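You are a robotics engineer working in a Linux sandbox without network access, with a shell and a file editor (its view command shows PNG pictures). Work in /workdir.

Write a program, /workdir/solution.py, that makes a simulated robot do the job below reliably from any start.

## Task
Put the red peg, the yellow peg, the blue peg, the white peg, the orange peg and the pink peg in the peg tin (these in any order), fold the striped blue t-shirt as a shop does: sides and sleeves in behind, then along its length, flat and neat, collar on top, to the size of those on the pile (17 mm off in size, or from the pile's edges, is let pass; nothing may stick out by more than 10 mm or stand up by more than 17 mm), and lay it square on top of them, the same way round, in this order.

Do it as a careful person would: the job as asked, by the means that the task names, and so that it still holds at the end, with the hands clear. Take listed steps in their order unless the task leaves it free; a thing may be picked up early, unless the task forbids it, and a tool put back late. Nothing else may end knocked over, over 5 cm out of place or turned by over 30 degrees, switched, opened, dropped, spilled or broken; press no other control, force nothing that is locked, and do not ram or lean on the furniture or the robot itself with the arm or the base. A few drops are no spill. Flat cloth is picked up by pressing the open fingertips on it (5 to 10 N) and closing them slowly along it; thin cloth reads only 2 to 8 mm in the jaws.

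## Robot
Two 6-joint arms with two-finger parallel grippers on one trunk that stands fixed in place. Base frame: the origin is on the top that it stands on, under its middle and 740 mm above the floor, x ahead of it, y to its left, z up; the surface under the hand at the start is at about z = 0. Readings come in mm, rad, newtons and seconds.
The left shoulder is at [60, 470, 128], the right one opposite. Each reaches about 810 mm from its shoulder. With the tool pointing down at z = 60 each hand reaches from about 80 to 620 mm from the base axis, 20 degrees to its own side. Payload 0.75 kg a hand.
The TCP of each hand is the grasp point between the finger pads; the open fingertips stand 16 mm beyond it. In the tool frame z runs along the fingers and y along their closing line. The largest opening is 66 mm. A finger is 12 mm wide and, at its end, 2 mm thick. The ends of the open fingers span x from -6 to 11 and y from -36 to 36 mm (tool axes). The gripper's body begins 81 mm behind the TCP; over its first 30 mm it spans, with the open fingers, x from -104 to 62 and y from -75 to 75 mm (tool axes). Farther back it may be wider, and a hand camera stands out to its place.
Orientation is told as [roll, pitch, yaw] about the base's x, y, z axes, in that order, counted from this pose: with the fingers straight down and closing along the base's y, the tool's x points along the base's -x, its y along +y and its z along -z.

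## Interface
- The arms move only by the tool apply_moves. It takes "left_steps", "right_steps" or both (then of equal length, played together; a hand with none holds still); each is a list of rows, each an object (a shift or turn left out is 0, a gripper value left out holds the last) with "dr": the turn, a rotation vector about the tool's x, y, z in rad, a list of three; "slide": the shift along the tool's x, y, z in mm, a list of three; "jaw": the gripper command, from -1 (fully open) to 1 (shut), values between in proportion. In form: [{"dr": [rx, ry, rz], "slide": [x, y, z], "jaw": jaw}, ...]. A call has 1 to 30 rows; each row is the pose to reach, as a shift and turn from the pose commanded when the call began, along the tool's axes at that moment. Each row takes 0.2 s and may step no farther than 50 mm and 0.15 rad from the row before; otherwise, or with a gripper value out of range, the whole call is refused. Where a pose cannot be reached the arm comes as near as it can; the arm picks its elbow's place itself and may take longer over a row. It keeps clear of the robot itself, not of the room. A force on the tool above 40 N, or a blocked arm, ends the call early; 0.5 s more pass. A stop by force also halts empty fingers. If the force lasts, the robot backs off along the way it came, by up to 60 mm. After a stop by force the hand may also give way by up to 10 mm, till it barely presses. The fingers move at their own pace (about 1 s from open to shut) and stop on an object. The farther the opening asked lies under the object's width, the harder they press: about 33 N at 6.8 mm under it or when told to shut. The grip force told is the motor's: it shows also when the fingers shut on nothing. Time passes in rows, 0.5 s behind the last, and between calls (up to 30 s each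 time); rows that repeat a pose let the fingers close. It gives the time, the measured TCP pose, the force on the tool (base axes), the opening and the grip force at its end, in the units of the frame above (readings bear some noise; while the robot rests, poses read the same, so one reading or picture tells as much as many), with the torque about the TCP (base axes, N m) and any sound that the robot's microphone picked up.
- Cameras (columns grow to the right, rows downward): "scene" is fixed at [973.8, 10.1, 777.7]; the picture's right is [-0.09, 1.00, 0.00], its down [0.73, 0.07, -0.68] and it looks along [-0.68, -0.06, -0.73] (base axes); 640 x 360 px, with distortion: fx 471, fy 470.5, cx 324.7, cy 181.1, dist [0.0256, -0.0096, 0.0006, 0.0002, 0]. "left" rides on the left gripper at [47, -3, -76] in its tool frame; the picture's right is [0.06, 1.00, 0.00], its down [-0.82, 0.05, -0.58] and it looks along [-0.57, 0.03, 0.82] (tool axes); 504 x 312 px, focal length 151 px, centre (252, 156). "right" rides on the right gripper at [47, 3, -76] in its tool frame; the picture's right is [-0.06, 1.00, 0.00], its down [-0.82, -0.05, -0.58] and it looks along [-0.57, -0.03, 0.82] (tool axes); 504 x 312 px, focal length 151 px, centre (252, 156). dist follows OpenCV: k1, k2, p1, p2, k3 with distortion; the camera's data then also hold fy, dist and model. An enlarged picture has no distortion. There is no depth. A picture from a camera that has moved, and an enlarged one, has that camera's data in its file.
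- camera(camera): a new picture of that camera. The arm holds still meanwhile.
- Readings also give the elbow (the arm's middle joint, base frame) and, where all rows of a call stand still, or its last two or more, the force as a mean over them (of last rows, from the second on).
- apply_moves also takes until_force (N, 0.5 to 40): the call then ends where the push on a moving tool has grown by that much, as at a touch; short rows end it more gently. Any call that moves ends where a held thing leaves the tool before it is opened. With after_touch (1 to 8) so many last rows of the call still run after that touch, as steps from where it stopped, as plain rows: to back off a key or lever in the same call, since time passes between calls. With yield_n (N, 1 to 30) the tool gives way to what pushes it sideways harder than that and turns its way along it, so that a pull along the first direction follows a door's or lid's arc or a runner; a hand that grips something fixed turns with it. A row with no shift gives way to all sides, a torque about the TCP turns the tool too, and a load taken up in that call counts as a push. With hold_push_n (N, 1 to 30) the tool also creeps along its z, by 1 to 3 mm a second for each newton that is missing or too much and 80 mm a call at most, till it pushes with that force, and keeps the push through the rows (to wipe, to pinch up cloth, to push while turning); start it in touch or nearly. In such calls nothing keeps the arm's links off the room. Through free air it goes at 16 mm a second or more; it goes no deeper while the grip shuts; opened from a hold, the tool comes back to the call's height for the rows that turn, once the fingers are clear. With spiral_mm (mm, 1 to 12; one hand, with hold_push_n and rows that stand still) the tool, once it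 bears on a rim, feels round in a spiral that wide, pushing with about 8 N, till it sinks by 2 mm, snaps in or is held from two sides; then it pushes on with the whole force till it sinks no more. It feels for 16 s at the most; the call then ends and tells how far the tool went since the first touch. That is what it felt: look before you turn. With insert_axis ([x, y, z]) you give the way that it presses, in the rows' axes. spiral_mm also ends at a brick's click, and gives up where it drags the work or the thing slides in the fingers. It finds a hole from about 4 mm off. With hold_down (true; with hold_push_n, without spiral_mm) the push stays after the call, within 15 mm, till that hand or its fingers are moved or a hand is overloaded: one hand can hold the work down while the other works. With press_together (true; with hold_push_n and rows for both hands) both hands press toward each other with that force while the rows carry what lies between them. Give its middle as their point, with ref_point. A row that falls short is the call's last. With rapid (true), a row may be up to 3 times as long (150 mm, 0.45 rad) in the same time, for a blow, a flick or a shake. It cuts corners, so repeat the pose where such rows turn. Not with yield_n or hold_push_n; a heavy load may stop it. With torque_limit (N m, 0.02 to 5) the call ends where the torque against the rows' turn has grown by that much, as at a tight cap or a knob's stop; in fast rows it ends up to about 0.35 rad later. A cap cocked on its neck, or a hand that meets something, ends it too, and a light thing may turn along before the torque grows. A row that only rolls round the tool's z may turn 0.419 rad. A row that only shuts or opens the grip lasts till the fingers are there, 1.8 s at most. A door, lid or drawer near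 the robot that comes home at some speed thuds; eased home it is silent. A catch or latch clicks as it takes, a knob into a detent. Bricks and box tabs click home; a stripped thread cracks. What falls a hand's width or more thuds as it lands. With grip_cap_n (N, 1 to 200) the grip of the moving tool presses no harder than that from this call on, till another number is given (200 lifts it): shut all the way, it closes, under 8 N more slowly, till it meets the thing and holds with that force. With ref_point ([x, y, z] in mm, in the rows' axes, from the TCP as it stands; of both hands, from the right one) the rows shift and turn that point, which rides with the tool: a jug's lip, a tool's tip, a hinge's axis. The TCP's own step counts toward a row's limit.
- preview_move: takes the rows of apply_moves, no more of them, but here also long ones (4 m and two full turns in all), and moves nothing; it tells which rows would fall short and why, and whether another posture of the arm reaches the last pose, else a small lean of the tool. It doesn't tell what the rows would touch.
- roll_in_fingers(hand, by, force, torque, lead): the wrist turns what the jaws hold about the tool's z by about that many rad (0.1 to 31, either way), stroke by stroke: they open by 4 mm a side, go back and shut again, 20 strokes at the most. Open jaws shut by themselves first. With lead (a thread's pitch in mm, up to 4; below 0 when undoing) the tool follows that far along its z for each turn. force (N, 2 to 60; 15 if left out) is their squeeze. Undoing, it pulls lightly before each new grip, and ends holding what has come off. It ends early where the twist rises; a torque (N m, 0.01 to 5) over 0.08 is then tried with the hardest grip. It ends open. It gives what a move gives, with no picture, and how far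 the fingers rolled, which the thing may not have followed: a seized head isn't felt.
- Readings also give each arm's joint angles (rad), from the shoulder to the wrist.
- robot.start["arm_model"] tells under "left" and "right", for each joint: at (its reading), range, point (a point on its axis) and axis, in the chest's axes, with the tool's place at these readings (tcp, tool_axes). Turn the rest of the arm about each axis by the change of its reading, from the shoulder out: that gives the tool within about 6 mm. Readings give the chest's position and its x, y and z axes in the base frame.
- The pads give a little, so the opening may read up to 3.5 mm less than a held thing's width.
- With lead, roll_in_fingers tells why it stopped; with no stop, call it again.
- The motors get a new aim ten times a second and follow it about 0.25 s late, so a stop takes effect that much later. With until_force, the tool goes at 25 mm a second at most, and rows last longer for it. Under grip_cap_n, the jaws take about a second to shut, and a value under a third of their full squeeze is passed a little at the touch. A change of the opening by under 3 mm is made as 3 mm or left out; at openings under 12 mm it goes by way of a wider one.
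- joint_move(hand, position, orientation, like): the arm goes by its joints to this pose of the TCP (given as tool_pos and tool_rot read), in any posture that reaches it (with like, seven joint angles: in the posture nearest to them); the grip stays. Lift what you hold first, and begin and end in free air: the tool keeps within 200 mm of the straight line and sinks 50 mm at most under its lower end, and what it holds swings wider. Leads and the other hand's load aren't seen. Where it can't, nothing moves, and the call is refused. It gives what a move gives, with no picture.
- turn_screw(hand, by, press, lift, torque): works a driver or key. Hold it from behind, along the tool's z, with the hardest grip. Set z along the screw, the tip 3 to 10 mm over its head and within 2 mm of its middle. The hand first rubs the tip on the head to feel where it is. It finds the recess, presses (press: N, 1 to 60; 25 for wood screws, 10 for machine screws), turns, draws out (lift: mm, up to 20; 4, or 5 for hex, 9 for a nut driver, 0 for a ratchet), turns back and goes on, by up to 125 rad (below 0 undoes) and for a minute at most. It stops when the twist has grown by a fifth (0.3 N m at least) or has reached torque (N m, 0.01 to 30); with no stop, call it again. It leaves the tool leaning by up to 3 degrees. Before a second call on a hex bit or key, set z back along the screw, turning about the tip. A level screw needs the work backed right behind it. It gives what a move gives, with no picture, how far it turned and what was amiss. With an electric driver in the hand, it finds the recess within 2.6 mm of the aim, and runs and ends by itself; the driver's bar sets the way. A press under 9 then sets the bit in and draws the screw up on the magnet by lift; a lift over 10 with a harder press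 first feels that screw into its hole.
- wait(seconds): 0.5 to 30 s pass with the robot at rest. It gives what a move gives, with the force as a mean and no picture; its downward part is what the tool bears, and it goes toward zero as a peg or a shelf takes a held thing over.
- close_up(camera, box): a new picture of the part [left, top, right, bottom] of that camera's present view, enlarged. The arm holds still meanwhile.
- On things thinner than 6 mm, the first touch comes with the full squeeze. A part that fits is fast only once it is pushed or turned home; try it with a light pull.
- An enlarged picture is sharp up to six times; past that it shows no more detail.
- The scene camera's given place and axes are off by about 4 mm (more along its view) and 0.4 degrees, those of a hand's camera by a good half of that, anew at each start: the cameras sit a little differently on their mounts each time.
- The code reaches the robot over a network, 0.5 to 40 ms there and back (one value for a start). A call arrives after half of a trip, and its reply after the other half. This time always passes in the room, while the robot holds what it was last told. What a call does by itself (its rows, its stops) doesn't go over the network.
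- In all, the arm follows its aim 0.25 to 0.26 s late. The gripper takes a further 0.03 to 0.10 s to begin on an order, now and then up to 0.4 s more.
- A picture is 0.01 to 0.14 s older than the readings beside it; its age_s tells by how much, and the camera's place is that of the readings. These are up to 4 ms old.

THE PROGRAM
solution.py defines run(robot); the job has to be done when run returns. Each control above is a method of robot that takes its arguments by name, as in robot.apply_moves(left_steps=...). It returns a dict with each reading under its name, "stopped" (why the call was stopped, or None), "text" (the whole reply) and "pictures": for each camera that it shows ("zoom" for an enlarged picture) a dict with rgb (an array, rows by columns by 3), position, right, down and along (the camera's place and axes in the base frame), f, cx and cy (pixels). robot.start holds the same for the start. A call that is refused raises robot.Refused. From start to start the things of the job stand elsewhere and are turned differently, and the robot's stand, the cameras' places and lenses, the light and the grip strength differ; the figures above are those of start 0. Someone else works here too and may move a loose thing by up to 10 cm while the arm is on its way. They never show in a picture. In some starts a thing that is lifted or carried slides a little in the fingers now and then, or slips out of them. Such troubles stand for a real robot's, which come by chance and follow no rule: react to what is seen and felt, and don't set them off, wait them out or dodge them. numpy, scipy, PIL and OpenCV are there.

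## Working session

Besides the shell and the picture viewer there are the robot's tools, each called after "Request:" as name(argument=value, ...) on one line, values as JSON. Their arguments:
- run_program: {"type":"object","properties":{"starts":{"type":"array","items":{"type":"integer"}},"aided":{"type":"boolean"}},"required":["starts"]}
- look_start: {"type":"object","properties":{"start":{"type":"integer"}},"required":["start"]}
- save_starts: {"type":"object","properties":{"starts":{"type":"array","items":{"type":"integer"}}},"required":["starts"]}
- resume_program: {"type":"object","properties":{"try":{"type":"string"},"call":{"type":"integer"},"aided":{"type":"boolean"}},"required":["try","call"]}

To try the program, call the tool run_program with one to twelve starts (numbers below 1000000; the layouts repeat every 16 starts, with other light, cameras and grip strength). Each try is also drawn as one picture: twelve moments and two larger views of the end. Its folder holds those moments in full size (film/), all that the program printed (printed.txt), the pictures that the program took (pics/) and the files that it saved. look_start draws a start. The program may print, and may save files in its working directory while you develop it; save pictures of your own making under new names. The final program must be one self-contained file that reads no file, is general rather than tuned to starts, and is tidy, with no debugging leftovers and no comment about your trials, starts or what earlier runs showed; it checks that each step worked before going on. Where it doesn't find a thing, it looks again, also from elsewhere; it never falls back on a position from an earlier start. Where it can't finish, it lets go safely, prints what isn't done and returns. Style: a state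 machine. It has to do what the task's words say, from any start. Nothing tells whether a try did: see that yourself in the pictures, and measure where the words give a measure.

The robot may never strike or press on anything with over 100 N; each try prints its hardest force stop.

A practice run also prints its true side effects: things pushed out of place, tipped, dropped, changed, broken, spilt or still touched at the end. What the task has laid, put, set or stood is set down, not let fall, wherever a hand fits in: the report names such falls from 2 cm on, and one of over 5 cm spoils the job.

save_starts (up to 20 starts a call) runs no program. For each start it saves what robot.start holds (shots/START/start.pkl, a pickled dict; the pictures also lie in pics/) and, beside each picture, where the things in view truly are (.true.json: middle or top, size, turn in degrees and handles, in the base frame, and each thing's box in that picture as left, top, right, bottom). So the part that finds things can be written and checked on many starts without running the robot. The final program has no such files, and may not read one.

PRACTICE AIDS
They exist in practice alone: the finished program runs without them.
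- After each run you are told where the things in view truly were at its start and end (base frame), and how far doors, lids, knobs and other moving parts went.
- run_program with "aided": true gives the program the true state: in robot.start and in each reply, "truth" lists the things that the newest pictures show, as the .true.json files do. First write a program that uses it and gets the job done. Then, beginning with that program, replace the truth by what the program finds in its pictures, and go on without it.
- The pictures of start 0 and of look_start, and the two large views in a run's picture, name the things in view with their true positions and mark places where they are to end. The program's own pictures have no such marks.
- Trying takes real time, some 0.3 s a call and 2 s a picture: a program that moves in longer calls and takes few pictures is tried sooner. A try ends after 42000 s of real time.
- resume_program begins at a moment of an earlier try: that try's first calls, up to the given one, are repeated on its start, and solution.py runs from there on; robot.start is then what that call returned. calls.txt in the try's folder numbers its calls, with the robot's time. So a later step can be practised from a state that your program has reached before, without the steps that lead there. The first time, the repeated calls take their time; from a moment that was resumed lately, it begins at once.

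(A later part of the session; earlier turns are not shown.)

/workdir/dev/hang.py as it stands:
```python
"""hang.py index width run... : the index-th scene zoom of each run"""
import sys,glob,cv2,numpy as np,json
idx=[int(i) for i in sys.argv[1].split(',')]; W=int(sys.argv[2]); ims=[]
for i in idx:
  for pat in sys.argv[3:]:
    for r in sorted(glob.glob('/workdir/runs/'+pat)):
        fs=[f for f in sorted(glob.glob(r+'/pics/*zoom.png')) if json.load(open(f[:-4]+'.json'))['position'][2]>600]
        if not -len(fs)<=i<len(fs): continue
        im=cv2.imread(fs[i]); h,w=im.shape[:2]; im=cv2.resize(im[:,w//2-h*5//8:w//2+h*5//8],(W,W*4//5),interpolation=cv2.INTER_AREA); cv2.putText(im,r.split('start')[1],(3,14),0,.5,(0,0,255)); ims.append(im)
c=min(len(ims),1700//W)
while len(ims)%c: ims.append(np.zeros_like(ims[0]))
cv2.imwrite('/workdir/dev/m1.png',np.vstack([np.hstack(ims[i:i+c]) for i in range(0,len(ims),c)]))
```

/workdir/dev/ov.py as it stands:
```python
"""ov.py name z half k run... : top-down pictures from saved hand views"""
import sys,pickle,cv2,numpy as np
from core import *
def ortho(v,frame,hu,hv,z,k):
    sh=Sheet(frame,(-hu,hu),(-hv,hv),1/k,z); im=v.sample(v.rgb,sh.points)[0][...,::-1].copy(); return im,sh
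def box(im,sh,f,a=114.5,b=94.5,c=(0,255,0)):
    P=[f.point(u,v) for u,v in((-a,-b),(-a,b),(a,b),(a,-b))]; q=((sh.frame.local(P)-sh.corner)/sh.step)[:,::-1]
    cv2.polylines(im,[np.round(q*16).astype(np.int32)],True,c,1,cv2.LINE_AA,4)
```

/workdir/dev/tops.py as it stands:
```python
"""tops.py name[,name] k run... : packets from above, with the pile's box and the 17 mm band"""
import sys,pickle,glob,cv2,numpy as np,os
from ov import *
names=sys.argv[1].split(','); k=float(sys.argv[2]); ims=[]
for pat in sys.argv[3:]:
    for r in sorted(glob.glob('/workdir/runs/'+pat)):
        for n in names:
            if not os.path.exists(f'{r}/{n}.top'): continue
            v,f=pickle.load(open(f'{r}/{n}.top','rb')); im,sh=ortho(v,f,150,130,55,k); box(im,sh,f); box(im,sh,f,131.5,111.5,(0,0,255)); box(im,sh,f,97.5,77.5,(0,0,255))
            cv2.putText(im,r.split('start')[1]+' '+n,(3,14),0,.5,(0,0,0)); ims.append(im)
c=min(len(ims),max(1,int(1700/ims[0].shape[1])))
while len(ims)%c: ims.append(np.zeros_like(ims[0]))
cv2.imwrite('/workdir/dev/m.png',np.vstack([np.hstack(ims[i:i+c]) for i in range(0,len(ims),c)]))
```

Request:
run_program(starts=[3,4,6,7,8,11,12,14,5,15,0,10], aided=true)

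```text
start 3: the program ran to its end; ended at 311 s after 206 calls; force stops 0; side effects: none; picture: runs/020_start3/film.png
truly, at the start (base frame, mm): peg middle [566.0, -247.0, 8.0], turned -76.0 degrees; tin top [292.0, -224.0, 4.0], turned 122.0 degrees; peg middle [570.0, -87.0, 8.0], turned -101.0 degrees; peg middle [511.0, -267.0, 8.0], turned 86.0 degrees; peg middle [516.0, -79.0, 8.0], turned 103.0 degrees; peg middle [426.0, -243.0, 8.0], turned -91.0 degrees; peg middle [427.0, -23.0, 8.0], turned 80.0 degrees; striped blue t-shirt middle [334.0, 200.0, 2.0], its own corners (two of the hem, then the upper outer ends) [[565.0, 33.0, 2.0], [566.0, 366.0, 2.0], [219.0, 452.0, 3.0], [219.0, -52.0, 3.0]], the middle of its top edge [131.0, 200.0, 2.0], 100% lying open; peg tin middle [292.0, -224.0, 25.0], turned 122.0 degrees
truly, at the end (base frame, mm): peg middle [271.0, -226.0, 12.0], turned -53.0 degrees; tin top [284.0, -217.0, 4.0], turned 127.0 degrees; peg middle [270.0, -202.0, 29.0], turned -141.0 degrees; peg middle [317.0, -189.0, 12.0], turned 129.0 degrees; peg middle [293.0, -233.0, 29.0], turned 38.0 degrees; peg middle [247.0, -243.0, 12.0], turned -52.0 degrees; peg middle [294.0, -205.0, 12.0], turned 130.0 degrees; striped blue t-shirt middle [396.0, 643.0, 57.0], its own corners (two of the hem, then the upper outer ends) [[326.0, 576.0, 58.0], [290.0, 612.0, 48.0], [363.0, 608.0, 55.0], [334.0, 682.0, 61.0]], the middle of its top edge [299.0, 589.0, 48.0], 25% lying open; folded cream t-shirt middle [386.0, 634.0, 31.0], turned 121.0 degrees; folded red t-shirt middle [381.0, 632.0, 10.0], turned 119.0 degrees; peg tin middle [284.0, -217.0, 25.0], turned 127.0 degrees
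Done.

start 4: the program ran to its end; ended at 279 s after 188 calls; force stops 0; side effects: none; picture: runs/020_start4/film.png
truly, at the start (base frame, mm): peg middle [558.0, -262.0, 8.0], turned 71.0 degrees; tin top [201.0, -198.0, 4.0], turned 83.0 degrees; peg middle [564.0, -126.0, 8.0], turned -116.0 degrees; peg middle [385.0, -116.0, 8.0], turned 99.0 degrees; peg middle [525.0, -28.0, 8.0], turned 93.0 degrees; peg middle [412.0, -292.0, 8.0], turned -109.0 degrees; peg middle [460.0, -41.0, 8.0], turned 93.0 degrees; striped blue t-shirt middle [334.0, 200.0, 2.0], its own corners (two of the hem, then the upper outer ends) [[565.0, 33.0, 2.0], [566.0, 366.0, 2.0], [219.0, 452.0, 3.0], [219.0, -52.0, 3.0]], the middle of its top edge [131.0, 200.0, 2.0], 100% lying open; peg tin middle [201.0, -198.0, 25.0], turned 83.0 degrees
truly, at the end (base frame, mm): peg middle [187.0, -195.0, 12.0], turned 83.0 degrees; tin top [201.0, -198.0, 4.0], turned 83.0 degrees; peg middle [200.0, -217.0, 29.0], turned 174.0 degrees; peg middle [246.0, -202.0, 12.0], turned 84.0 degrees; peg middle [211.0, -180.0, 29.0], turned -6.0 degrees; peg middle [161.0, -193.0, 12.0], turned -96.0 degrees; peg middle [216.0, -199.0, 12.0], turned 82.0 degrees; striped blue t-shirt middle [378.0, 616.0, 56.0], its own corners (two of the hem, then the upper outer ends) [[301.0, 538.0, 49.0], [274.0, 618.0, 52.0], [329.0, 605.0, 48.0], [305.0, 640.0, 65.0]], the middle of its top edge [267.0, 603.0, 49.0], 28% lying open; folded cream t-shirt middle [367.0, 620.0, 31.0], turned 100.0 degrees; folded red t-shirt middle [362.0, 607.0, 10.0], turned 99.0 degrees; peg tin middle [201.0, -198.0, 25.0], turned 83.0 degrees
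Done.

start 6: the program ran to its end; ended at 299 s after 198 calls; force stops 0; side effects: none; picture: runs/020_start6/film.png
truly, at the start (base frame, mm): peg middle [584.0, -322.0, 8.0], turned 90.0 degrees; tin top [319.0, -237.0, 4.0], turned 55.0 degrees; peg middle [568.0, -114.0, 8.0], turned -102.0 degrees; peg middle [532.0, -327.0, 8.0], turned 81.0 degrees; peg middle [515.0, -145.0, 8.0], turned 99.0 degrees; peg middle [479.0, -284.0, 8.0], turned -86.0 degrees; peg middle [383.0, -66.0, 8.0], turned 110.0 degrees; striped blue t-shirt middle [338.0, 144.0, 2.0], its own corners (two of the hem, then the upper outer ends) [[566.0, -27.0, 2.0], [573.0, 306.0, 2.0], [228.0, 398.0, 3.0], [218.0, -106.0, 3.0]], the middle of its top edge [135.0, 148.0, 2.0], 100% lying open; peg tin middle [319.0, -237.0, 25.0], turned 55.0 degrees
truly, at the end (base frame, mm): peg middle [333.0, -243.0, 12.0], turned 56.0 degrees; tin top [319.0, -237.0, 4.0], turned 55.0 degrees; peg middle [346.0, -232.0, 29.0], turned 145.0 degrees; peg middle [356.0, -260.0, 12.0], turned 54.0 degrees; peg middle [308.0, -253.0, 29.0], turned -35.0 degrees; peg middle [284.0, -212.0, 12.0], turned -124.0 degrees; peg middle [307.0, -229.0, 12.0], turned 56.0 degrees; striped blue t-shirt middle [409.0, 584.0, 54.0], its own corners (two of the hem, then the upper outer ends) [[290.0, 590.0, 47.0], [338.0, 650.0, 51.0], [358.0, 600.0, 47.0], [410.0, 656.0, 60.0]], the middle of its top edge [316.0, 651.0, 44.0], 28% lying open; folded cream t-shirt middle [402.0, 584.0, 31.0], turned 59.0 degrees; folded red t-shirt middle [396.0, 584.0, 10.0], turned 59.0 degrees; peg tin middle [319.0, -237.0, 25.0], turned 55.0 degrees
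Done.

start 7: the program ran to its end; ended at 304 s after 206 calls; force stops 0; side effects: none; picture: runs/020_start7/film.png
truly, at the start (base frame, mm): peg middle [627.0, -329.0, 8.0], turned 77.0 degrees; tin top [334.0, -294.0, 4.0], turned 100.0 degrees; peg middle [604.0, -167.0, 8.0], turned -83.0 degrees; peg middle [576.0, -376.0, 8.0], turned 84.0 degrees; peg middle [456.0, -167.0, 8.0], turned 93.0 degrees; peg middle [525.0, -332.0, 8.0], turned 97.0 degrees; peg middle [512.0, -174.0, 8.0], turned 109.0 degrees; striped blue t-shirt middle [384.0, 100.0, 2.0], its own corners (two of the hem, then the upper outer ends) [[615.0, -67.0, 2.0], [616.0, 266.0, 2.0], [269.0, 352.0, 3.0], [269.0, -152.0, 3.0]], the middle of its top edge [181.0, 100.0, 2.0], 100% lying open; peg tin middle [334.0, -294.0, 25.0], turned 100.0 degrees
truly, at the end (base frame, mm): peg middle [336.0, -311.0, 29.0], turned 10.0 degrees; tin top [334.0, -294.0, 4.0], turned 100.0 degrees; peg middle [326.0, -273.0, 29.0], turned -170.0 degrees; peg middle [317.0, -299.0, 12.0], turned 96.0 degrees; peg middle [375.0, -287.0, 12.0], turned 101.0 degrees; peg middle [289.0, -302.0, 12.0], turned 99.0 degrees; peg middle [347.0, -293.0, 12.0], turned 100.0 degrees; striped blue t-shirt middle [261.0, 58.0, 15.0], its own corners (two of the hem, then the upper outer ends) [[163.0, 38.0, 2.0], [198.0, 145.0, 4.0], [229.0, 75.0, 7.0], [198.0, 92.0, 18.0]], the middle of its top edge [150.0, 74.0, 2.0], 27% lying open; peg tin middle [334.0, -294.0, 25.0], turned 100.0 degrees; folded cream t-shirt middle [486.0, 475.0, 31.0], turned 95.0 degrees; folded red t-shirt middle [479.0, 468.0, 10.0], turned 95.0 degrees
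fold_onto_pile: a move was stopped: stopped in row 18 (left hand): the arm was blocked (upper arm on something outside); the commanded pose is now the measured one
check_strip: the shirt is 134 mm wide with its sides in
fetch_pile: the pile did not come to its place
fetch_pile: the pile did not come to its place
fetch_pile: the pile did not come to its place
Not done: lay the folded shirt square on the pile

start 8: the program ran to its end; ended at 304 s after 205 calls; force stops 0; side effects: none; picture: runs/020_start8/film.png
truly, at the start (base frame, mm): peg middle [578.0, -233.0, 8.0], turned -96.0 degrees; tin top [223.0, -184.0, 4.0], turned 65.0 degrees; peg middle [573.0, -118.0, 8.0], turned 10.0 degrees; peg middle [514.0, -232.0, 8.0], turned 73.0 degrees; peg middle [383.0, -81.0, 8.0], turned 101.0 degrees; peg middle [366.0, -192.0, 8.0], turned -80.0 degrees; peg middle [479.0, -96.0, 8.0], turned 62.0 degrees; striped blue t-shirt middle [334.0, 200.0, 2.0], its own corners (two of the hem, then the upper outer ends) [[565.0, 33.0, 2.0], [566.0, 366.0, 2.0], [219.0, 452.0, 3.0], [219.0, -52.0, 3.0]], the middle of its top edge [131.0, 200.0, 2.0], 100% lying open; peg tin middle [223.0, -184.0, 25.0], turned 65.0 degrees
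truly, at the end (base frame, mm): peg middle [215.0, -200.0, 29.0], turned 156.0 degrees; tin top [223.0, -184.0, 4.0], turned 65.0 degrees; peg middle [244.0, -171.0, 29.0], turned -24.0 degrees; peg middle [211.0, -175.0, 12.0], turned 66.0 degrees; peg middle [264.0, -202.0, 12.0], turned 65.0 degrees; peg middle [185.0, -166.0, 12.0], turned -114.0 degrees; peg middle [237.0, -190.0, 12.0], turned 66.0 degrees; striped blue t-shirt middle [383.0, 614.0, 54.0], its own corners (two of the hem, then the upper outer ends) [[307.0, 552.0, 51.0], [287.0, 597.0, 51.0], [341.0, 581.0, 47.0], [321.0, 651.0, 58.0]], the middle of its top edge [276.0, 576.0, 45.0], 27% lying open; folded cream t-shirt middle [371.0, 613.0, 31.0], turned 108.0 degrees; peg tin middle [223.0, -184.0, 25.0], turned 65.0 degrees
pick_peg: the orange peg was not caught
Done.

start 11: the program ran to its end; ended at 230 s after 163 calls; force stops 0; side effects: wl pile was pushed out of place; picture: runs/020_start11/film.png
truly, at the start (base frame, mm): peg middle [548.0, -251.0, 8.0], turned -93.0 degrees; tin top [293.0, -233.0, 4.0], turned 61.0 degrees; peg middle [555.0, -116.0, 8.0], turned -101.0 degrees; peg middle [501.0, -251.0, 8.0], turned 81.0 degrees; peg middle [507.0, -151.0, 8.0], turned 97.0 degrees; peg middle [450.0, -288.0, 8.0], turned -87.0 degrees; peg middle [392.0, -59.0, 8.0], turned 69.0 degrees; striped blue t-shirt middle [334.0, 200.0, 2.0], its own corners (two of the hem, then the upper outer ends) [[565.0, 33.0, 2.0], [565.0, 366.0, 2.0], [219.0, 452.0, 3.0], [219.0, -52.0, 3.0]], the middle of its top edge [131.0, 200.0, 2.0], 100% lying open; peg tin middle [293.0, -233.0, 25.0], turned 61.0 degrees
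truly, at the end (base frame, mm): peg middle [308.0, -242.0, 12.0], turned -116.0 degrees; tin top [293.0, -233.0, 4.0], turned 61.0 degrees; peg middle [316.0, -223.0, 29.0], turned 152.0 degrees; peg middle [331.0, -254.0, 12.0], turned 63.0 degrees; peg middle [284.0, -250.0, 29.0], turned -25.0 degrees; peg middle [257.0, -214.0, 12.0], turned -120.0 degrees; peg middle [281.0, -225.0, 12.0], turned 61.0 degrees; striped blue t-shirt middle [93.0, 215.0, 27.0], its own corners (two of the hem, then the upper outer ends) [[118.0, 158.0, 4.0], [137.0, 263.0, 1.0], [145.0, 197.0, 14.0], [115.0, 241.0, 1.0]], the middle of its top edge [76.0, 222.0, 2.0], 19% lying open; folded cream t-shirt middle [278.0, 244.0, 31.0], turned 89.0 degrees; folded red t-shirt middle [267.0, 241.0, 10.0], turned 88.0 degrees; peg tin middle [293.0, -233.0, 25.0], turned 61.0 degrees
fold_onto_pile: a hand fell short of its goal
make_safe: a hand fell short of its goal
/workdir/dev/core.py:77: RuntimeWarning: invalid value encountered in multiply
  return self.origin + u * self.u + v * self.v + z * UP
/workdir/dev/core.py:77: RuntimeWarning: invalid value encountered in add
  return self.origin + u * self.u + v * self.v + z * UP
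check_strip: the shirt is 35 mm wide with its sides in
/workdir/dev/core.py:66: RuntimeWarning: invalid value encountered in subtract
  return Pose(a.p + t * (b.p - a.p), turn(t * turn_between(a.R, b.R)) @ a.R)
  r = _umath_linalg.det(a, signature=signature)
EXC LinAlgError('SVD did not converge')

start 12: the program ran to its end; ended at 290 s after 195 calls; force stops 0; side effects: none; picture: runs/020_start12/film.png
truly, at the start (base frame, mm): peg middle [578.0, -381.0, 8.0], turned 97.0 degrees; tin top [244.0, -294.0, 4.0], turned 93.0 degrees; peg middle [569.0, -241.0, 8.0], turned -92.0 degrees; peg middle [377.0, -272.0, 8.0], turned 120.0 degrees; peg middle [512.0, -274.0, 8.0], turned 120.0 degrees; peg middle [462.0, -386.0, 8.0], turned -113.0 degrees; peg middle [406.0, -155.0, 8.0], turned 101.0 degrees; striped blue t-shirt middle [334.0, 100.0, 2.0], its own corners (two of the hem, then the upper outer ends) [[565.0, -67.0, 2.0], [566.0, 266.0, 2.0], [219.0, 352.0, 3.0], [219.0, -152.0, 3.0]], the middle of its top edge [131.0, 100.0, 2.0], 100% lying open; folded cream t-shirt middle [354.0, 540.0, 31.0], turned 106.0 degrees; peg tin middle [244.0, -294.0, 25.0], turned 93.0 degrees; folded red t-shirt middle [345.0, 529.0, 10.0], turned 104.0 degrees
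truly, at the end (base frame, mm): peg middle [244.0, -315.0, 29.0], turned 1.0 degrees; tin top [244.0, -294.0, 4.0], turned 93.0 degrees; peg middle [257.0, -275.0, 29.0], turned -177.0 degrees; peg middle [201.0, -297.0, 12.0], turned 92.0 degrees; peg middle [255.0, -294.0, 12.0], turned -88.0 degrees; peg middle [286.0, -295.0, 12.0], turned -87.0 degrees; peg middle [227.0, -295.0, 12.0], turned 91.0 degrees; striped blue t-shirt middle [362.0, 543.0, 55.0], its own corners (two of the hem, then the upper outer ends) [[279.0, 473.0, 51.0], [267.0, 525.0, 53.0], [314.0, 488.0, 51.0], [306.0, 589.0, 62.0]], the middle of its top edge [255.0, 509.0, 47.0], 27% lying open; peg tin middle [244.0, -294.0, 25.0], turned 93.0 degrees; folded cream t-shirt middle [351.0, 541.0, 31.0], turned 106.0 degrees; folded red t-shirt middle [347.0, 536.0, 10.0], turned 105.0 degrees
Done.

start 14: the program ran to its end; ended at 285 s after 192 calls; force stops 0; side effects: none; picture: runs/020_start14/film.png
truly, at the start (base frame, mm): peg middle [586.0, -254.0, 8.0], turned 96.0 degrees; tin top [265.0, -208.0, 4.0], turned 89.0 degrees; peg middle [555.0, -113.0, 8.0], turned -105.0 degrees; peg middle [407.0, -143.0, 8.0], turned 89.0 degrees; peg middle [504.0, -50.0, 8.0], turned 85.0 degrees; peg middle [469.0, -235.0, 8.0], turned -108.0 degrees; peg middle [446.0, -15.0, 8.0], turned 87.0 degrees; striped blue t-shirt middle [334.0, 200.0, 2.0], its own corners (two of the hem, then the upper outer ends) [[565.0, 33.0, 2.0], [565.0, 366.0, 2.0], [219.0, 452.0, 3.0], [219.0, -52.0, 3.0]], the middle of its top edge [131.0, 200.0, 2.0], 100% lying open; peg tin middle [265.0, -208.0, 25.0], turned 89.0 degrees
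truly, at the end (base frame, mm): peg middle [251.0, -207.0, 12.0], turned 88.0 degrees; tin top [265.0, -208.0, 4.0], turned 89.0 degrees; peg middle [264.0, -188.0, 29.0], turned 178.0 degrees; peg middle [308.0, -207.0, 12.0], turned 90.0 degrees; peg middle [264.0, -229.0, 29.0], turned 2.0 degrees; peg middle [221.0, -209.0, 12.0], turned -92.0 degrees; peg middle [279.0, -204.0, 12.0], turned 89.0 degrees; striped blue t-shirt middle [465.0, 596.0, 54.0], its own corners (two of the hem, then the upper outer ends) [[371.0, 525.0, 51.0], [361.0, 607.0, 46.0], [420.0, 576.0, 49.0], [419.0, 644.0, 59.0]], the middle of its top edge [354.0, 597.0, 44.0], 28% lying open; folded cream t-shirt middle [453.0, 596.0, 31.0], turned 93.0 degrees; folded red t-shirt middle [445.0, 589.0, 10.0], turned 92.0 degrees; peg tin middle [265.0, -208.0, 25.0], turned 89.0 degrees
Done.

start 5: the program ran to its end; ended at 259 s after 185 calls; force stops 0; side effects: none; picture: runs/020_start5/film.png
truly, at the start (base frame, mm): peg middle [620.0, -318.0, 8.0], turned 88.0 degrees; tin top [282.0, -254.0, 4.0], turned 125.0 degrees; peg middle [591.0, -67.0, 8.0], turned -79.0 degrees; peg middle [612.0, -221.0, 8.0], turned 79.0 degrees; peg middle [546.0, -176.0, 8.0], turned 90.0 degrees; peg middle [430.0, -209.0, 8.0], turned -89.0 degrees; peg middle [462.0, -67.0, 8.0], turned 143.0 degrees; striped blue t-shirt middle [384.0, 150.0, 2.0], its own corners (two of the hem, then the upper outer ends) [[615.0, -17.0, 2.0], [616.0, 316.0, 2.0], [269.0, 402.0, 3.0], [269.0, -102.0, 3.0]], the middle of its top edge [181.0, 150.0, 2.0], 100% lying open; peg tin middle [282.0, -254.0, 25.0], turned 125.0 degrees
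truly, at the end (base frame, mm): peg middle [291.0, -246.0, 12.0], turned 127.0 degrees; tin top [282.0, -254.0, 4.0], turned 125.0 degrees; peg middle [287.0, -223.0, 29.0], turned -144.0 degrees; peg middle [291.0, -271.0, 29.0], turned 35.0 degrees; peg middle [317.0, -231.0, 12.0], turned 126.0 degrees; peg middle [244.0, -281.0, 12.0], turned -57.0 degrees; peg middle [266.0, -265.0, 12.0], turned -56.0 degrees; striped blue t-shirt middle [360.0, 574.0, 54.0], its own corners (two of the hem, then the upper outer ends) [[230.0, 566.0, 51.0], [295.0, 658.0, 50.0], [297.0, 589.0, 47.0], [323.0, 627.0, 62.0]], the middle of its top edge [272.0, 632.0, 44.0], 29% lying open; peg tin middle [282.0, -254.0, 25.0], turned 125.0 degrees; folded red t-shirt middle [349.0, 574.0, 10.0], turned 59.0 degrees
check_packet: the shirt reaches [2.0, -2.0, 12.0, 12.0] mm beyond the pile's edges
check_packet: the shirt reaches [2.0, -2.0, 12.0, 12.0] mm beyond the pile's edges
Not done: lay the folded shirt square on the pile

start 15: the program ran to its end; ended at 288 s after 197 calls; force stops 0; side effects: wl tee is still touched; picture: runs/020_start15/film.png
truly, at the start (base frame, mm): peg middle [569.0, -291.0, 8.0], turned 51.0 degrees; tin top [174.0, -209.0, 4.0], turned 83.0 degrees; peg middle [570.0, -152.0, 8.0], turned -90.0 degrees; peg middle [395.0, -225.0, 8.0], turned 74.0 degrees; peg middle [516.0, -72.0, 8.0], turned 88.0 degrees; peg middle [406.0, -329.0, 8.0], turned -52.0 degrees; peg middle [465.0, -195.0, 8.0], turned 98.0 degrees; striped blue t-shirt middle [334.0, 150.0, 2.0], its own corners (two of the hem, then the upper outer ends) [[565.0, -17.0, 2.0], [566.0, 316.0, 2.0], [219.0, 402.0, 3.0], [219.0, -102.0, 3.0]],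 the middle of its top edge [131.0, 150.0, 2.0], 100% lying open; peg tin middle [174.0, -209.0, 25.0], turned 83.0 degrees
truly, at the end (base frame, mm): peg middle [187.0, -210.0, 12.0], turned 81.0 degrees; tin top [174.0, -209.0, 4.0], turned 83.0 degrees; peg middle [186.0, -230.0, 29.0], turned 173.0 degrees; peg middle [216.0, -214.0, 12.0], turned 84.0 degrees; peg middle [174.0, -186.0, 29.0], turned -6.0 degrees; peg middle [127.0, -203.0, 12.0], turned 81.0 degrees; peg middle [156.0, -205.0, 12.0], turned 82.0 degrees; striped blue t-shirt middle [272.0, 411.0, 14.0], its own corners (two of the hem, then the upper outer ends) [[177.0, 416.0, 11.0], [216.0, 501.0, 8.0], [216.0, 432.0, 6.0], [240.0, 469.0, 25.0]], the middle of its top edge [164.0, 442.0, 6.0], 26% lying open; folded cream t-shirt middle [304.0, 592.0, 31.0], turned 67.0 degrees; folded red t-shirt middle [300.0, 595.0, 10.0], turned 68.0 degrees; peg tin middle [174.0, -209.0, 25.0], turned 83.0 degrees
fold_onto_pile: a hand fell short of its goal
fetch_pile: the pile did not come to its place
fetch_pile: the pile did not come to its place
fetch_pile: the pile did not come to its place
Not done: lay the folded shirt square on the pile

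start 0: the program ran to its end; ended at 326 s after 212 calls; force stops 0; side effects: none; picture: runs/020_start0/film.png
truly, at the start (base frame, mm): peg middle [577.0, -238.0, 8.0], turned -145.0 degrees; tin top [216.0, -165.0, 4.0], turned 92.0 degrees; peg middle [515.0, -13.0, 8.0], turned -68.0 degrees; peg middle [398.0, -289.0, 8.0], turned 73.0 degrees; peg middle [399.0, -114.0, 8.0], turned 79.0 degrees; peg middle [506.0, -268.0, 8.0], turned -100.0 degrees; peg middle [341.0, -158.0, 8.0], turned 75.0 degrees; striped blue t-shirt middle [334.0, 200.0, 2.0], its own corners (two of the hem, then the upper outer ends) [[565.0, 33.0, 2.0], [566.0, 366.0, 2.0], [219.0, 452.0, 3.0], [219.0, -52.0, 3.0]], the middle of its top edge [131.0, 200.0, 2.0], 100% lying open; peg tin middle [216.0, -165.0, 25.0], turned 92.0 degrees
truly, at the end (base frame, mm): peg middle [207.0, -180.0, 29.0], turned -176.0 degrees; tin top [210.0, -165.0, 4.0], turned 92.0 degrees; peg middle [211.0, -145.0, 29.0], turned -177.0 degrees; peg middle [167.0, -165.0, 12.0], turned 90.0 degrees; peg middle [194.0, -166.0, 12.0], turned 90.0 degrees; peg middle [222.0, -165.0, 12.0], turned -84.0 degrees; peg middle [252.0, -165.0, 12.0], turned 93.0 degrees; striped blue t-shirt middle [315.0, 415.0, 15.0], its own corners (two of the hem, then the upper outer ends) [[239.0, 372.0, 12.0], [202.0, 417.0, 6.0], [247.0, 405.0, 14.0], [267.0, 448.0, 15.0]], the middle of its top edge [219.0, 363.0, 11.0], 26% lying open; folded cream t-shirt middle [384.0, 603.0, 31.0], turned 69.0 degrees; folded red t-shirt middle [381.0, 604.0, 10.0], turned 69.0 degrees; peg tin middle [210.0, -165.0, 25.0], turned 92.0 degrees
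pick_peg: the yellow peg is not where it was seen
fold_onto_pile: a hand fell short of its goal
fetch_pile: the pile did not come to its place
fetch_pile: the pile did not come to its place
fetch_pile: the pile did not come to its place
Not done: lay the folded shirt square on the pile

start 10: the program ran to its end; ended at 244 s after 165 calls; force stops 0; side effects: wl pile was pushed out of place; picture: runs/020_start10/film.png
truly, at the start (base frame, mm): peg middle [565.0, -211.0, 8.0], turned 87.0 degrees; tin top [200.0, -184.0, 4.0], turned 89.0 degrees; peg middle [546.0, -28.0, 8.0], turned 98.0 degrees; peg middle [505.0, -253.0, 8.0], turned 81.0 degrees; peg middle [525.0, -141.0, 8.0], turned 88.0 degrees; peg middle [338.0, -148.0, 8.0], turned -105.0 degrees; peg middle [446.0, -47.0, 8.0], turned 68.0 degrees; striped blue t-shirt middle [334.0, 200.0, 2.0], its own corners (two of the hem, then the upper outer ends) [[565.0, 33.0, 2.0], [566.0, 366.0, 2.0], [219.0, 452.0, 3.0], [219.0, -52.0, 3.0]], the middle of its top edge [131.0, 200.0, 2.0], 100% lying open; peg tin middle [200.0, -184.0, 25.0], turned 89.0 degrees
truly, at the end (base frame, mm): peg middle [186.0, -184.0, 12.0], turned 91.0 degrees; tin top [200.0, -184.0, 4.0], turned 89.0 degrees; peg middle [200.0, -163.0, 29.0], turned 0.0 degrees; peg middle [243.0, -185.0, 12.0], turned 88.0 degrees; peg middle [213.0, -184.0, 12.0], turned 90.0 degrees; peg middle [155.0, -184.0, 12.0], turned -93.0 degrees; peg middle [198.0, -202.0, 29.0], turned 0.0 degrees; striped blue t-shirt middle [103.0, 218.0, 36.0], its own corners (two of the hem, then the upper outer ends) [[130.0, 158.0, 2.0], [126.0, 306.0, 2.0], [128.0, 226.0, 1.0], [111.0, 249.0, 14.0]], the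 middle of its top edge [85.0, 221.0, 1.0], 17% lying open; folded cream t-shirt middle [272.0, 240.0, 31.0], turned 89.0 degrees; folded red t-shirt middle [274.0, 236.0, 10.0], turned 89.0 degrees; peg tin middle [200.0, -184.0, 25.0], turned 89.0 degrees
fold_onto_pile: a hand fell short of its goal
make_safe: a hand fell short of its goal
/workdir/dev/core.py:77: RuntimeWarning: invalid value encountered in multiply
  return self.origin + u * self.u + v * self.v + z * UP
/workdir/dev/core.py:77: RuntimeWarning: invalid value encountered in add
  return self.origin + u * self.u + v * self.v + z * UP
check_strip: the shirt is 53 mm wide with its sides in
/workdir/dev/core.py:66: RuntimeWarning: invalid value encountered in subtract
  return Pose(a.p + t * (b.p - a.p), turn(t * turn_between(a.R, b.R)) @ a.R)
  r = _umath_linalg.det(a, signature=signature)
EXC LinAlgError('SVD did not converge')
```

```bash
cd /workdir/runs; for s in 3 4 6 7 8 11 12 14 5 15 0 10; do echo == $s; grep -E " R |measure_strip|measure_packet|shut|foll" 020_start$s/log.txt | awk '!/measure_packet/||!n++' | awk '/shut/{m++; if(m<=2)next} /foll/{f++; if(f>2)next} 1' | cut -c1-170 | sed -E '/R (hang|touch|mid)/s/ cor .*//; s/t=.* ([lr]) p=/\1 /; s/ er=.*w=/ w=/' | grep -v "R strip" | head -9; done
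```

```text
== 3
    measure_strip (552,41,-1) 414.5 171.0
    shut l [334.7  96.8   6.9] e=[-0.2 -2.4  0.9] w=7.6
    shut r [336.1 -11.4   9.6] e=[2.4 0.4 3.6] w=6.3
  R hang top 295.0 own [[-166, -12, 82], [-169, 19, 70], [-150, -11, 133], [-192, 67, 173]] neck [-202, 9, 84]
    foll l [116.1 287.5 273. ] e=[-0.1 -0.4  1. ] w=7.0
    foll r [120.4 174.3 272.1] e=[-1.1  1.3  0.1] w=5.2
    measure_packet [ -5.5   2.5 -11.5  -5.5]
  R packet top 80.0 own [[-84, -21, 59], [-97, 29, 48], [-37, -13, 56], [-23, 65, 61]] neck [-101, 4, 49] cor [[94, -88], [105, 77], [-96, 82], [-98, -80]]
== 4
    measure_strip (555,41,-0) 415.0 178.0
    shut l [335.9 100.7   6.4] e=[-1.7 -1.2  0.4] w=6.2
    shut r [337.6 -18.5   3.5] e=[ 1.1 -2.5 -2.5] w=6.7
  R hang top 294.0 own [[-147, -51, 80], [-154, 24, 74], [-138, 0, 127], [-176, 44, 128]] neck [-184, 17, 78]
    foll l [108.2 298.9 273.4] e=[-1.8 -3.   1.4] w=6.0
    foll r [110.3 169.  271.5] e=[-2.2 -1.  -0.5] w=6.7
    measure_packet [-3.5  2.5  8.5 -2.5]
  R packet top 78.0 own [[-76, -68, 49], [-87, 16, 53], [-35, -8, 48], [-53, 32, 65]] neck [-97, 3, 49] cor [[109, -91], [105, 87], [-89, 92], [-88, -103]]
== 6
    measure_strip (549,39,-1) 423.5 174.0
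    shut l [331.   98.7   6.2] e=[-1.3 -1.4  0.2] w=6.7
    shut r [331.  -12.5   8.5] e=[0.8 1.4 2.5] w=6.7
  R hang top 290.0 own [[-186, -38, 70], [-161, 18, 82], [-165, 0, 123], [-195, 71, 159]] neck [-209, 17, 76]
    foll l [119.8 301.5 273.7] e=[ 1.2 -3.3  1.7] w=5.9
    foll r [116.2 165.8 275.3] e=[-5.  -1.   3.3] w=6.3
    measure_packet [ 6.5 -2.5 -2.5  5.5]
  R packet top 73.0 own [[-108, -53, 47], [-96, 24, 51], [-54, -10, 47], [-38, 64, 60]] neck [-117, 13, 45] cor [[93, 82], [-104, 99], [-111, -83], [96, -85]]
== 7
    measure_strip (546,38,-1) 418.0 170.0
    shut l [328.4  97.3   6.3] e=[-0.7 -0.2  0.3] w=6.8
    shut r [326.4 -11.    7.9] e=[-0.6  1.5  1.9] w=6.2
    measure_strip (452,325,49) 290.0 134.0
    measure_strip (339,382,74) 398.0 195.0
== 8
    measure_strip (551,35,-1) 421.0 173.0
    shut l [335.1  94.    6.1] e=[ 0.5 -1.4  0.1] w=6.5
    shut r [334.3 -17.3   7.5] e=[2.  0.3 1.5] w=7.0
  R hang top 289.0 own [[-147, -22, 80], [-153, 14, 85], [-148, -8, 130], [-189, 64, 152]] neck [-189, 14, 75]
    foll l [103.7 290.4 273.7] e=[-0.7 -3.5  1.7] w=6.1
    foll r [104.6 168.3 274.8] e=[-2.4  1.4  2.8] w=6.5
    measure_packet [ 4.5  3.5  3.5 -6.5]
  R packet top 75.0 own [[-80, -37, 51], [-85, 12, 51], [-39, -21, 47], [-36, 52, 58]] neck [-103, -5, 46] cor [[107, -82], [101, 85], [-104, 75], [-96, -91]]
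== 11
    measure_strip (549,42,-1) 421.5 173.0
    shut l [330.9 100.    5.3] e=[-0.5 -0.6 -0.7] w=6.7
    shut r [330.5 -11.8   6.8] e=[0.4 0.6 0.8] w=6.2
  R hang top 292.0 own [[-170, -43, 78], [-169, 32, 72], [-151, -5, 125], [-186, 29, 115]] neck [-194, 11, 79]
    foll l [117.1 304.4 274.4] e=[-0.2 -4.5  2.4] w=6.2
    foll r [114.  169.5 275.1] e=[-2.  -2.4  3.1] w=5.1
    measure_strip (nan,inf,30) -inf 35.0
    R = blend(pose, arm.within_reach(pose), 0.5).R
== 12
    measure_strip (550,40,-1) 425.0 176.0
    shut l [331.5  99.    6.3] e=[-0.6 -1.6  0.3] w=7.2
    shut r [332.8 -15.1   7.8] e=[1.9 0.3 1.8] w=8.5
  R hang top 291.0 own [[-150, -31, 71], [-173, 11, 81], [-163, -32, 117], [-190, 64, 154]] neck [-190, 9, 74]
    foll l [113.4 298.3 274.2] e=[ 1.2 -0.   2.2] w=7.0
    foll r [113.6 179.4 272.2] e=[-2.2  1.   0.2] w=7.5
    measure_packet [-2.5  0.5  1.5  1.5]
  R packet top 82.0 own [[-88, -52, 51], [-84, 1, 53], [-49, -48, 51], [-26, 52, 62]] neck [-99, -10, 47] cor [[109, -92], [107, 73], [-87, 88], [-89, -103]]
== 14
    measure_strip (553,37,-0) 415.0 179.0
    shut l [335.8  96.8   7.1] e=[ 0.5 -0.7  1.1] w=6.8
    shut r [338.8 -22.2   8.5] e=[ 4.2 -0.8  2.5] w=6.8
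  R hang top 295.0 own [[-174, -35, 76], [-167, 21, 79], [-142, 1, 133], [-181, 57, 158]] neck [-197, 15, 85]
    foll l [113.1 291.2 274.4] e=[-1.8 -2.2  2.4] w=6.8
    foll r [120.4 161.5 272.7] e=[-1.7  0.8  0.7] w=6.0
    measure_packet [-3.5 -0.5  2.5 -1.5]
  R packet top 74.0 own [[-85, -67, 51], [-88, 16, 47], [-32, -19, 49], [-29, 49, 59]] neck [-96, 6, 44] cor [[108, -89], [109, 86], [-95, 87], [-77, -106]]
== 5
    measure_strip (548,44,-0) 418.0 169.0
    shut l [330.4  97.4   7.7] e=[ 0.1 -2.   1.7] w=6.0
    shut r [330.8  -8.3   9.2] e=[0.9 1.3 3.2] w=6.7
  R hang top 287.0 own [[-157, -65, 62], [-161, 23, 70], [-157, -25, 117], [-180, 22, 122]] neck [-188, -1, 78]
    foll l [107.  291.5 274.7] e=[-2.4 -3.7  2.7] w=4.1
    foll r [113.3 165.5 274.8] e=[-5.5  2.9  2.8] w=6.5
    measure_packet [ 2.5 -2.5 11.5 11.5]
  R packet top 82.0 own [[-110, -76, 51], [-99, 36, 50], [-63, -24, 47], [-60, 23, 62]] neck [-107, 1, 44] cor [[93, -89], [101, 76], [-89, 103], [-91, -112]]
== 15
    measure_strip (551,49,0) 422.0 174.0
    shut l [330.8 105.    5.3] e=[-1.7 -0.8 -0.7] w=7.4
    shut r [332.1  -4.2  12.1] e=[-0.6  3.9  6.1] w=7.0
  R hang top 292.0 own [[-159, -31, 78], [-146, 25, 71], [-169, -24, 124], [-202, 58, 163]] neck [-195, 20, 82]
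    foll l [125.5 301.9 272.2] e=[ 2.1 -3.7  0.2] w=6.6
    foll r [118.2 188.  273.1] e=[-4.9  0.5  1.1] w=6.5
    measure_strip (471,323,46) 276.0 170.5
== 0
    measure_strip (561,34,-1) 415.0 173.0
    shut l [343.1  94.    6.5] e=[-0.9 -0.9  0.5] w=7.0
    shut r [345.2 -20.6   9.1] e=[ 3.3 -2.5  3.1] w=6.1
  R hang top 292.0 own [[-146, -38, 81], [-154, 21, 70], [-152, -6, 119], [-185, 54, 165]] neck [-192, -14, 84]
    foll l [112.9 289.1 275.5] e=[ 0.2 -2.8  3.5] w=6.5
    foll r [113.8 163.9 272.7] e=[-2.1 -1.   0.7] w=5.9
    measure_strip (474,326,48) 252.5 167.0
== 10
    measure_strip (559,48,0) 423.0 174.0
    shut l [340.7 101.8   6.9] e=[-0.  -1.5  0.9] w=6.8
    shut r [346.2 -13.4   6.7] e=[ 4.6 -2.7  0.7] w=6.8
  R hang top 283.0 own [[-159, -54, 72], [-161, 58, 65], [-155, -7, 113], [-185, 35, 124]] neck [-193, 3, 71]
    foll l [108.7 305.7 272.4] e=[-1.  -2.8  0.4] w=6.1
    foll r [110.4 169.7 273.8] e=[ 0.8 -0.7  1.8] w=5.8
    measure_strip (nan,inf,24) -inf 53.0
    R = blend(pose, arm.within_reach(pose), 0.5).R
```

```bash
cd /workdir/dev; python3 tops.py packet,end 1.1 020_start{3,4,6,8,12,14,5}; python3 hang.py 1 280 020_start{3,4,6,7,8,11,12,14,5,15,0,10}
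```

```text
(no output)
```

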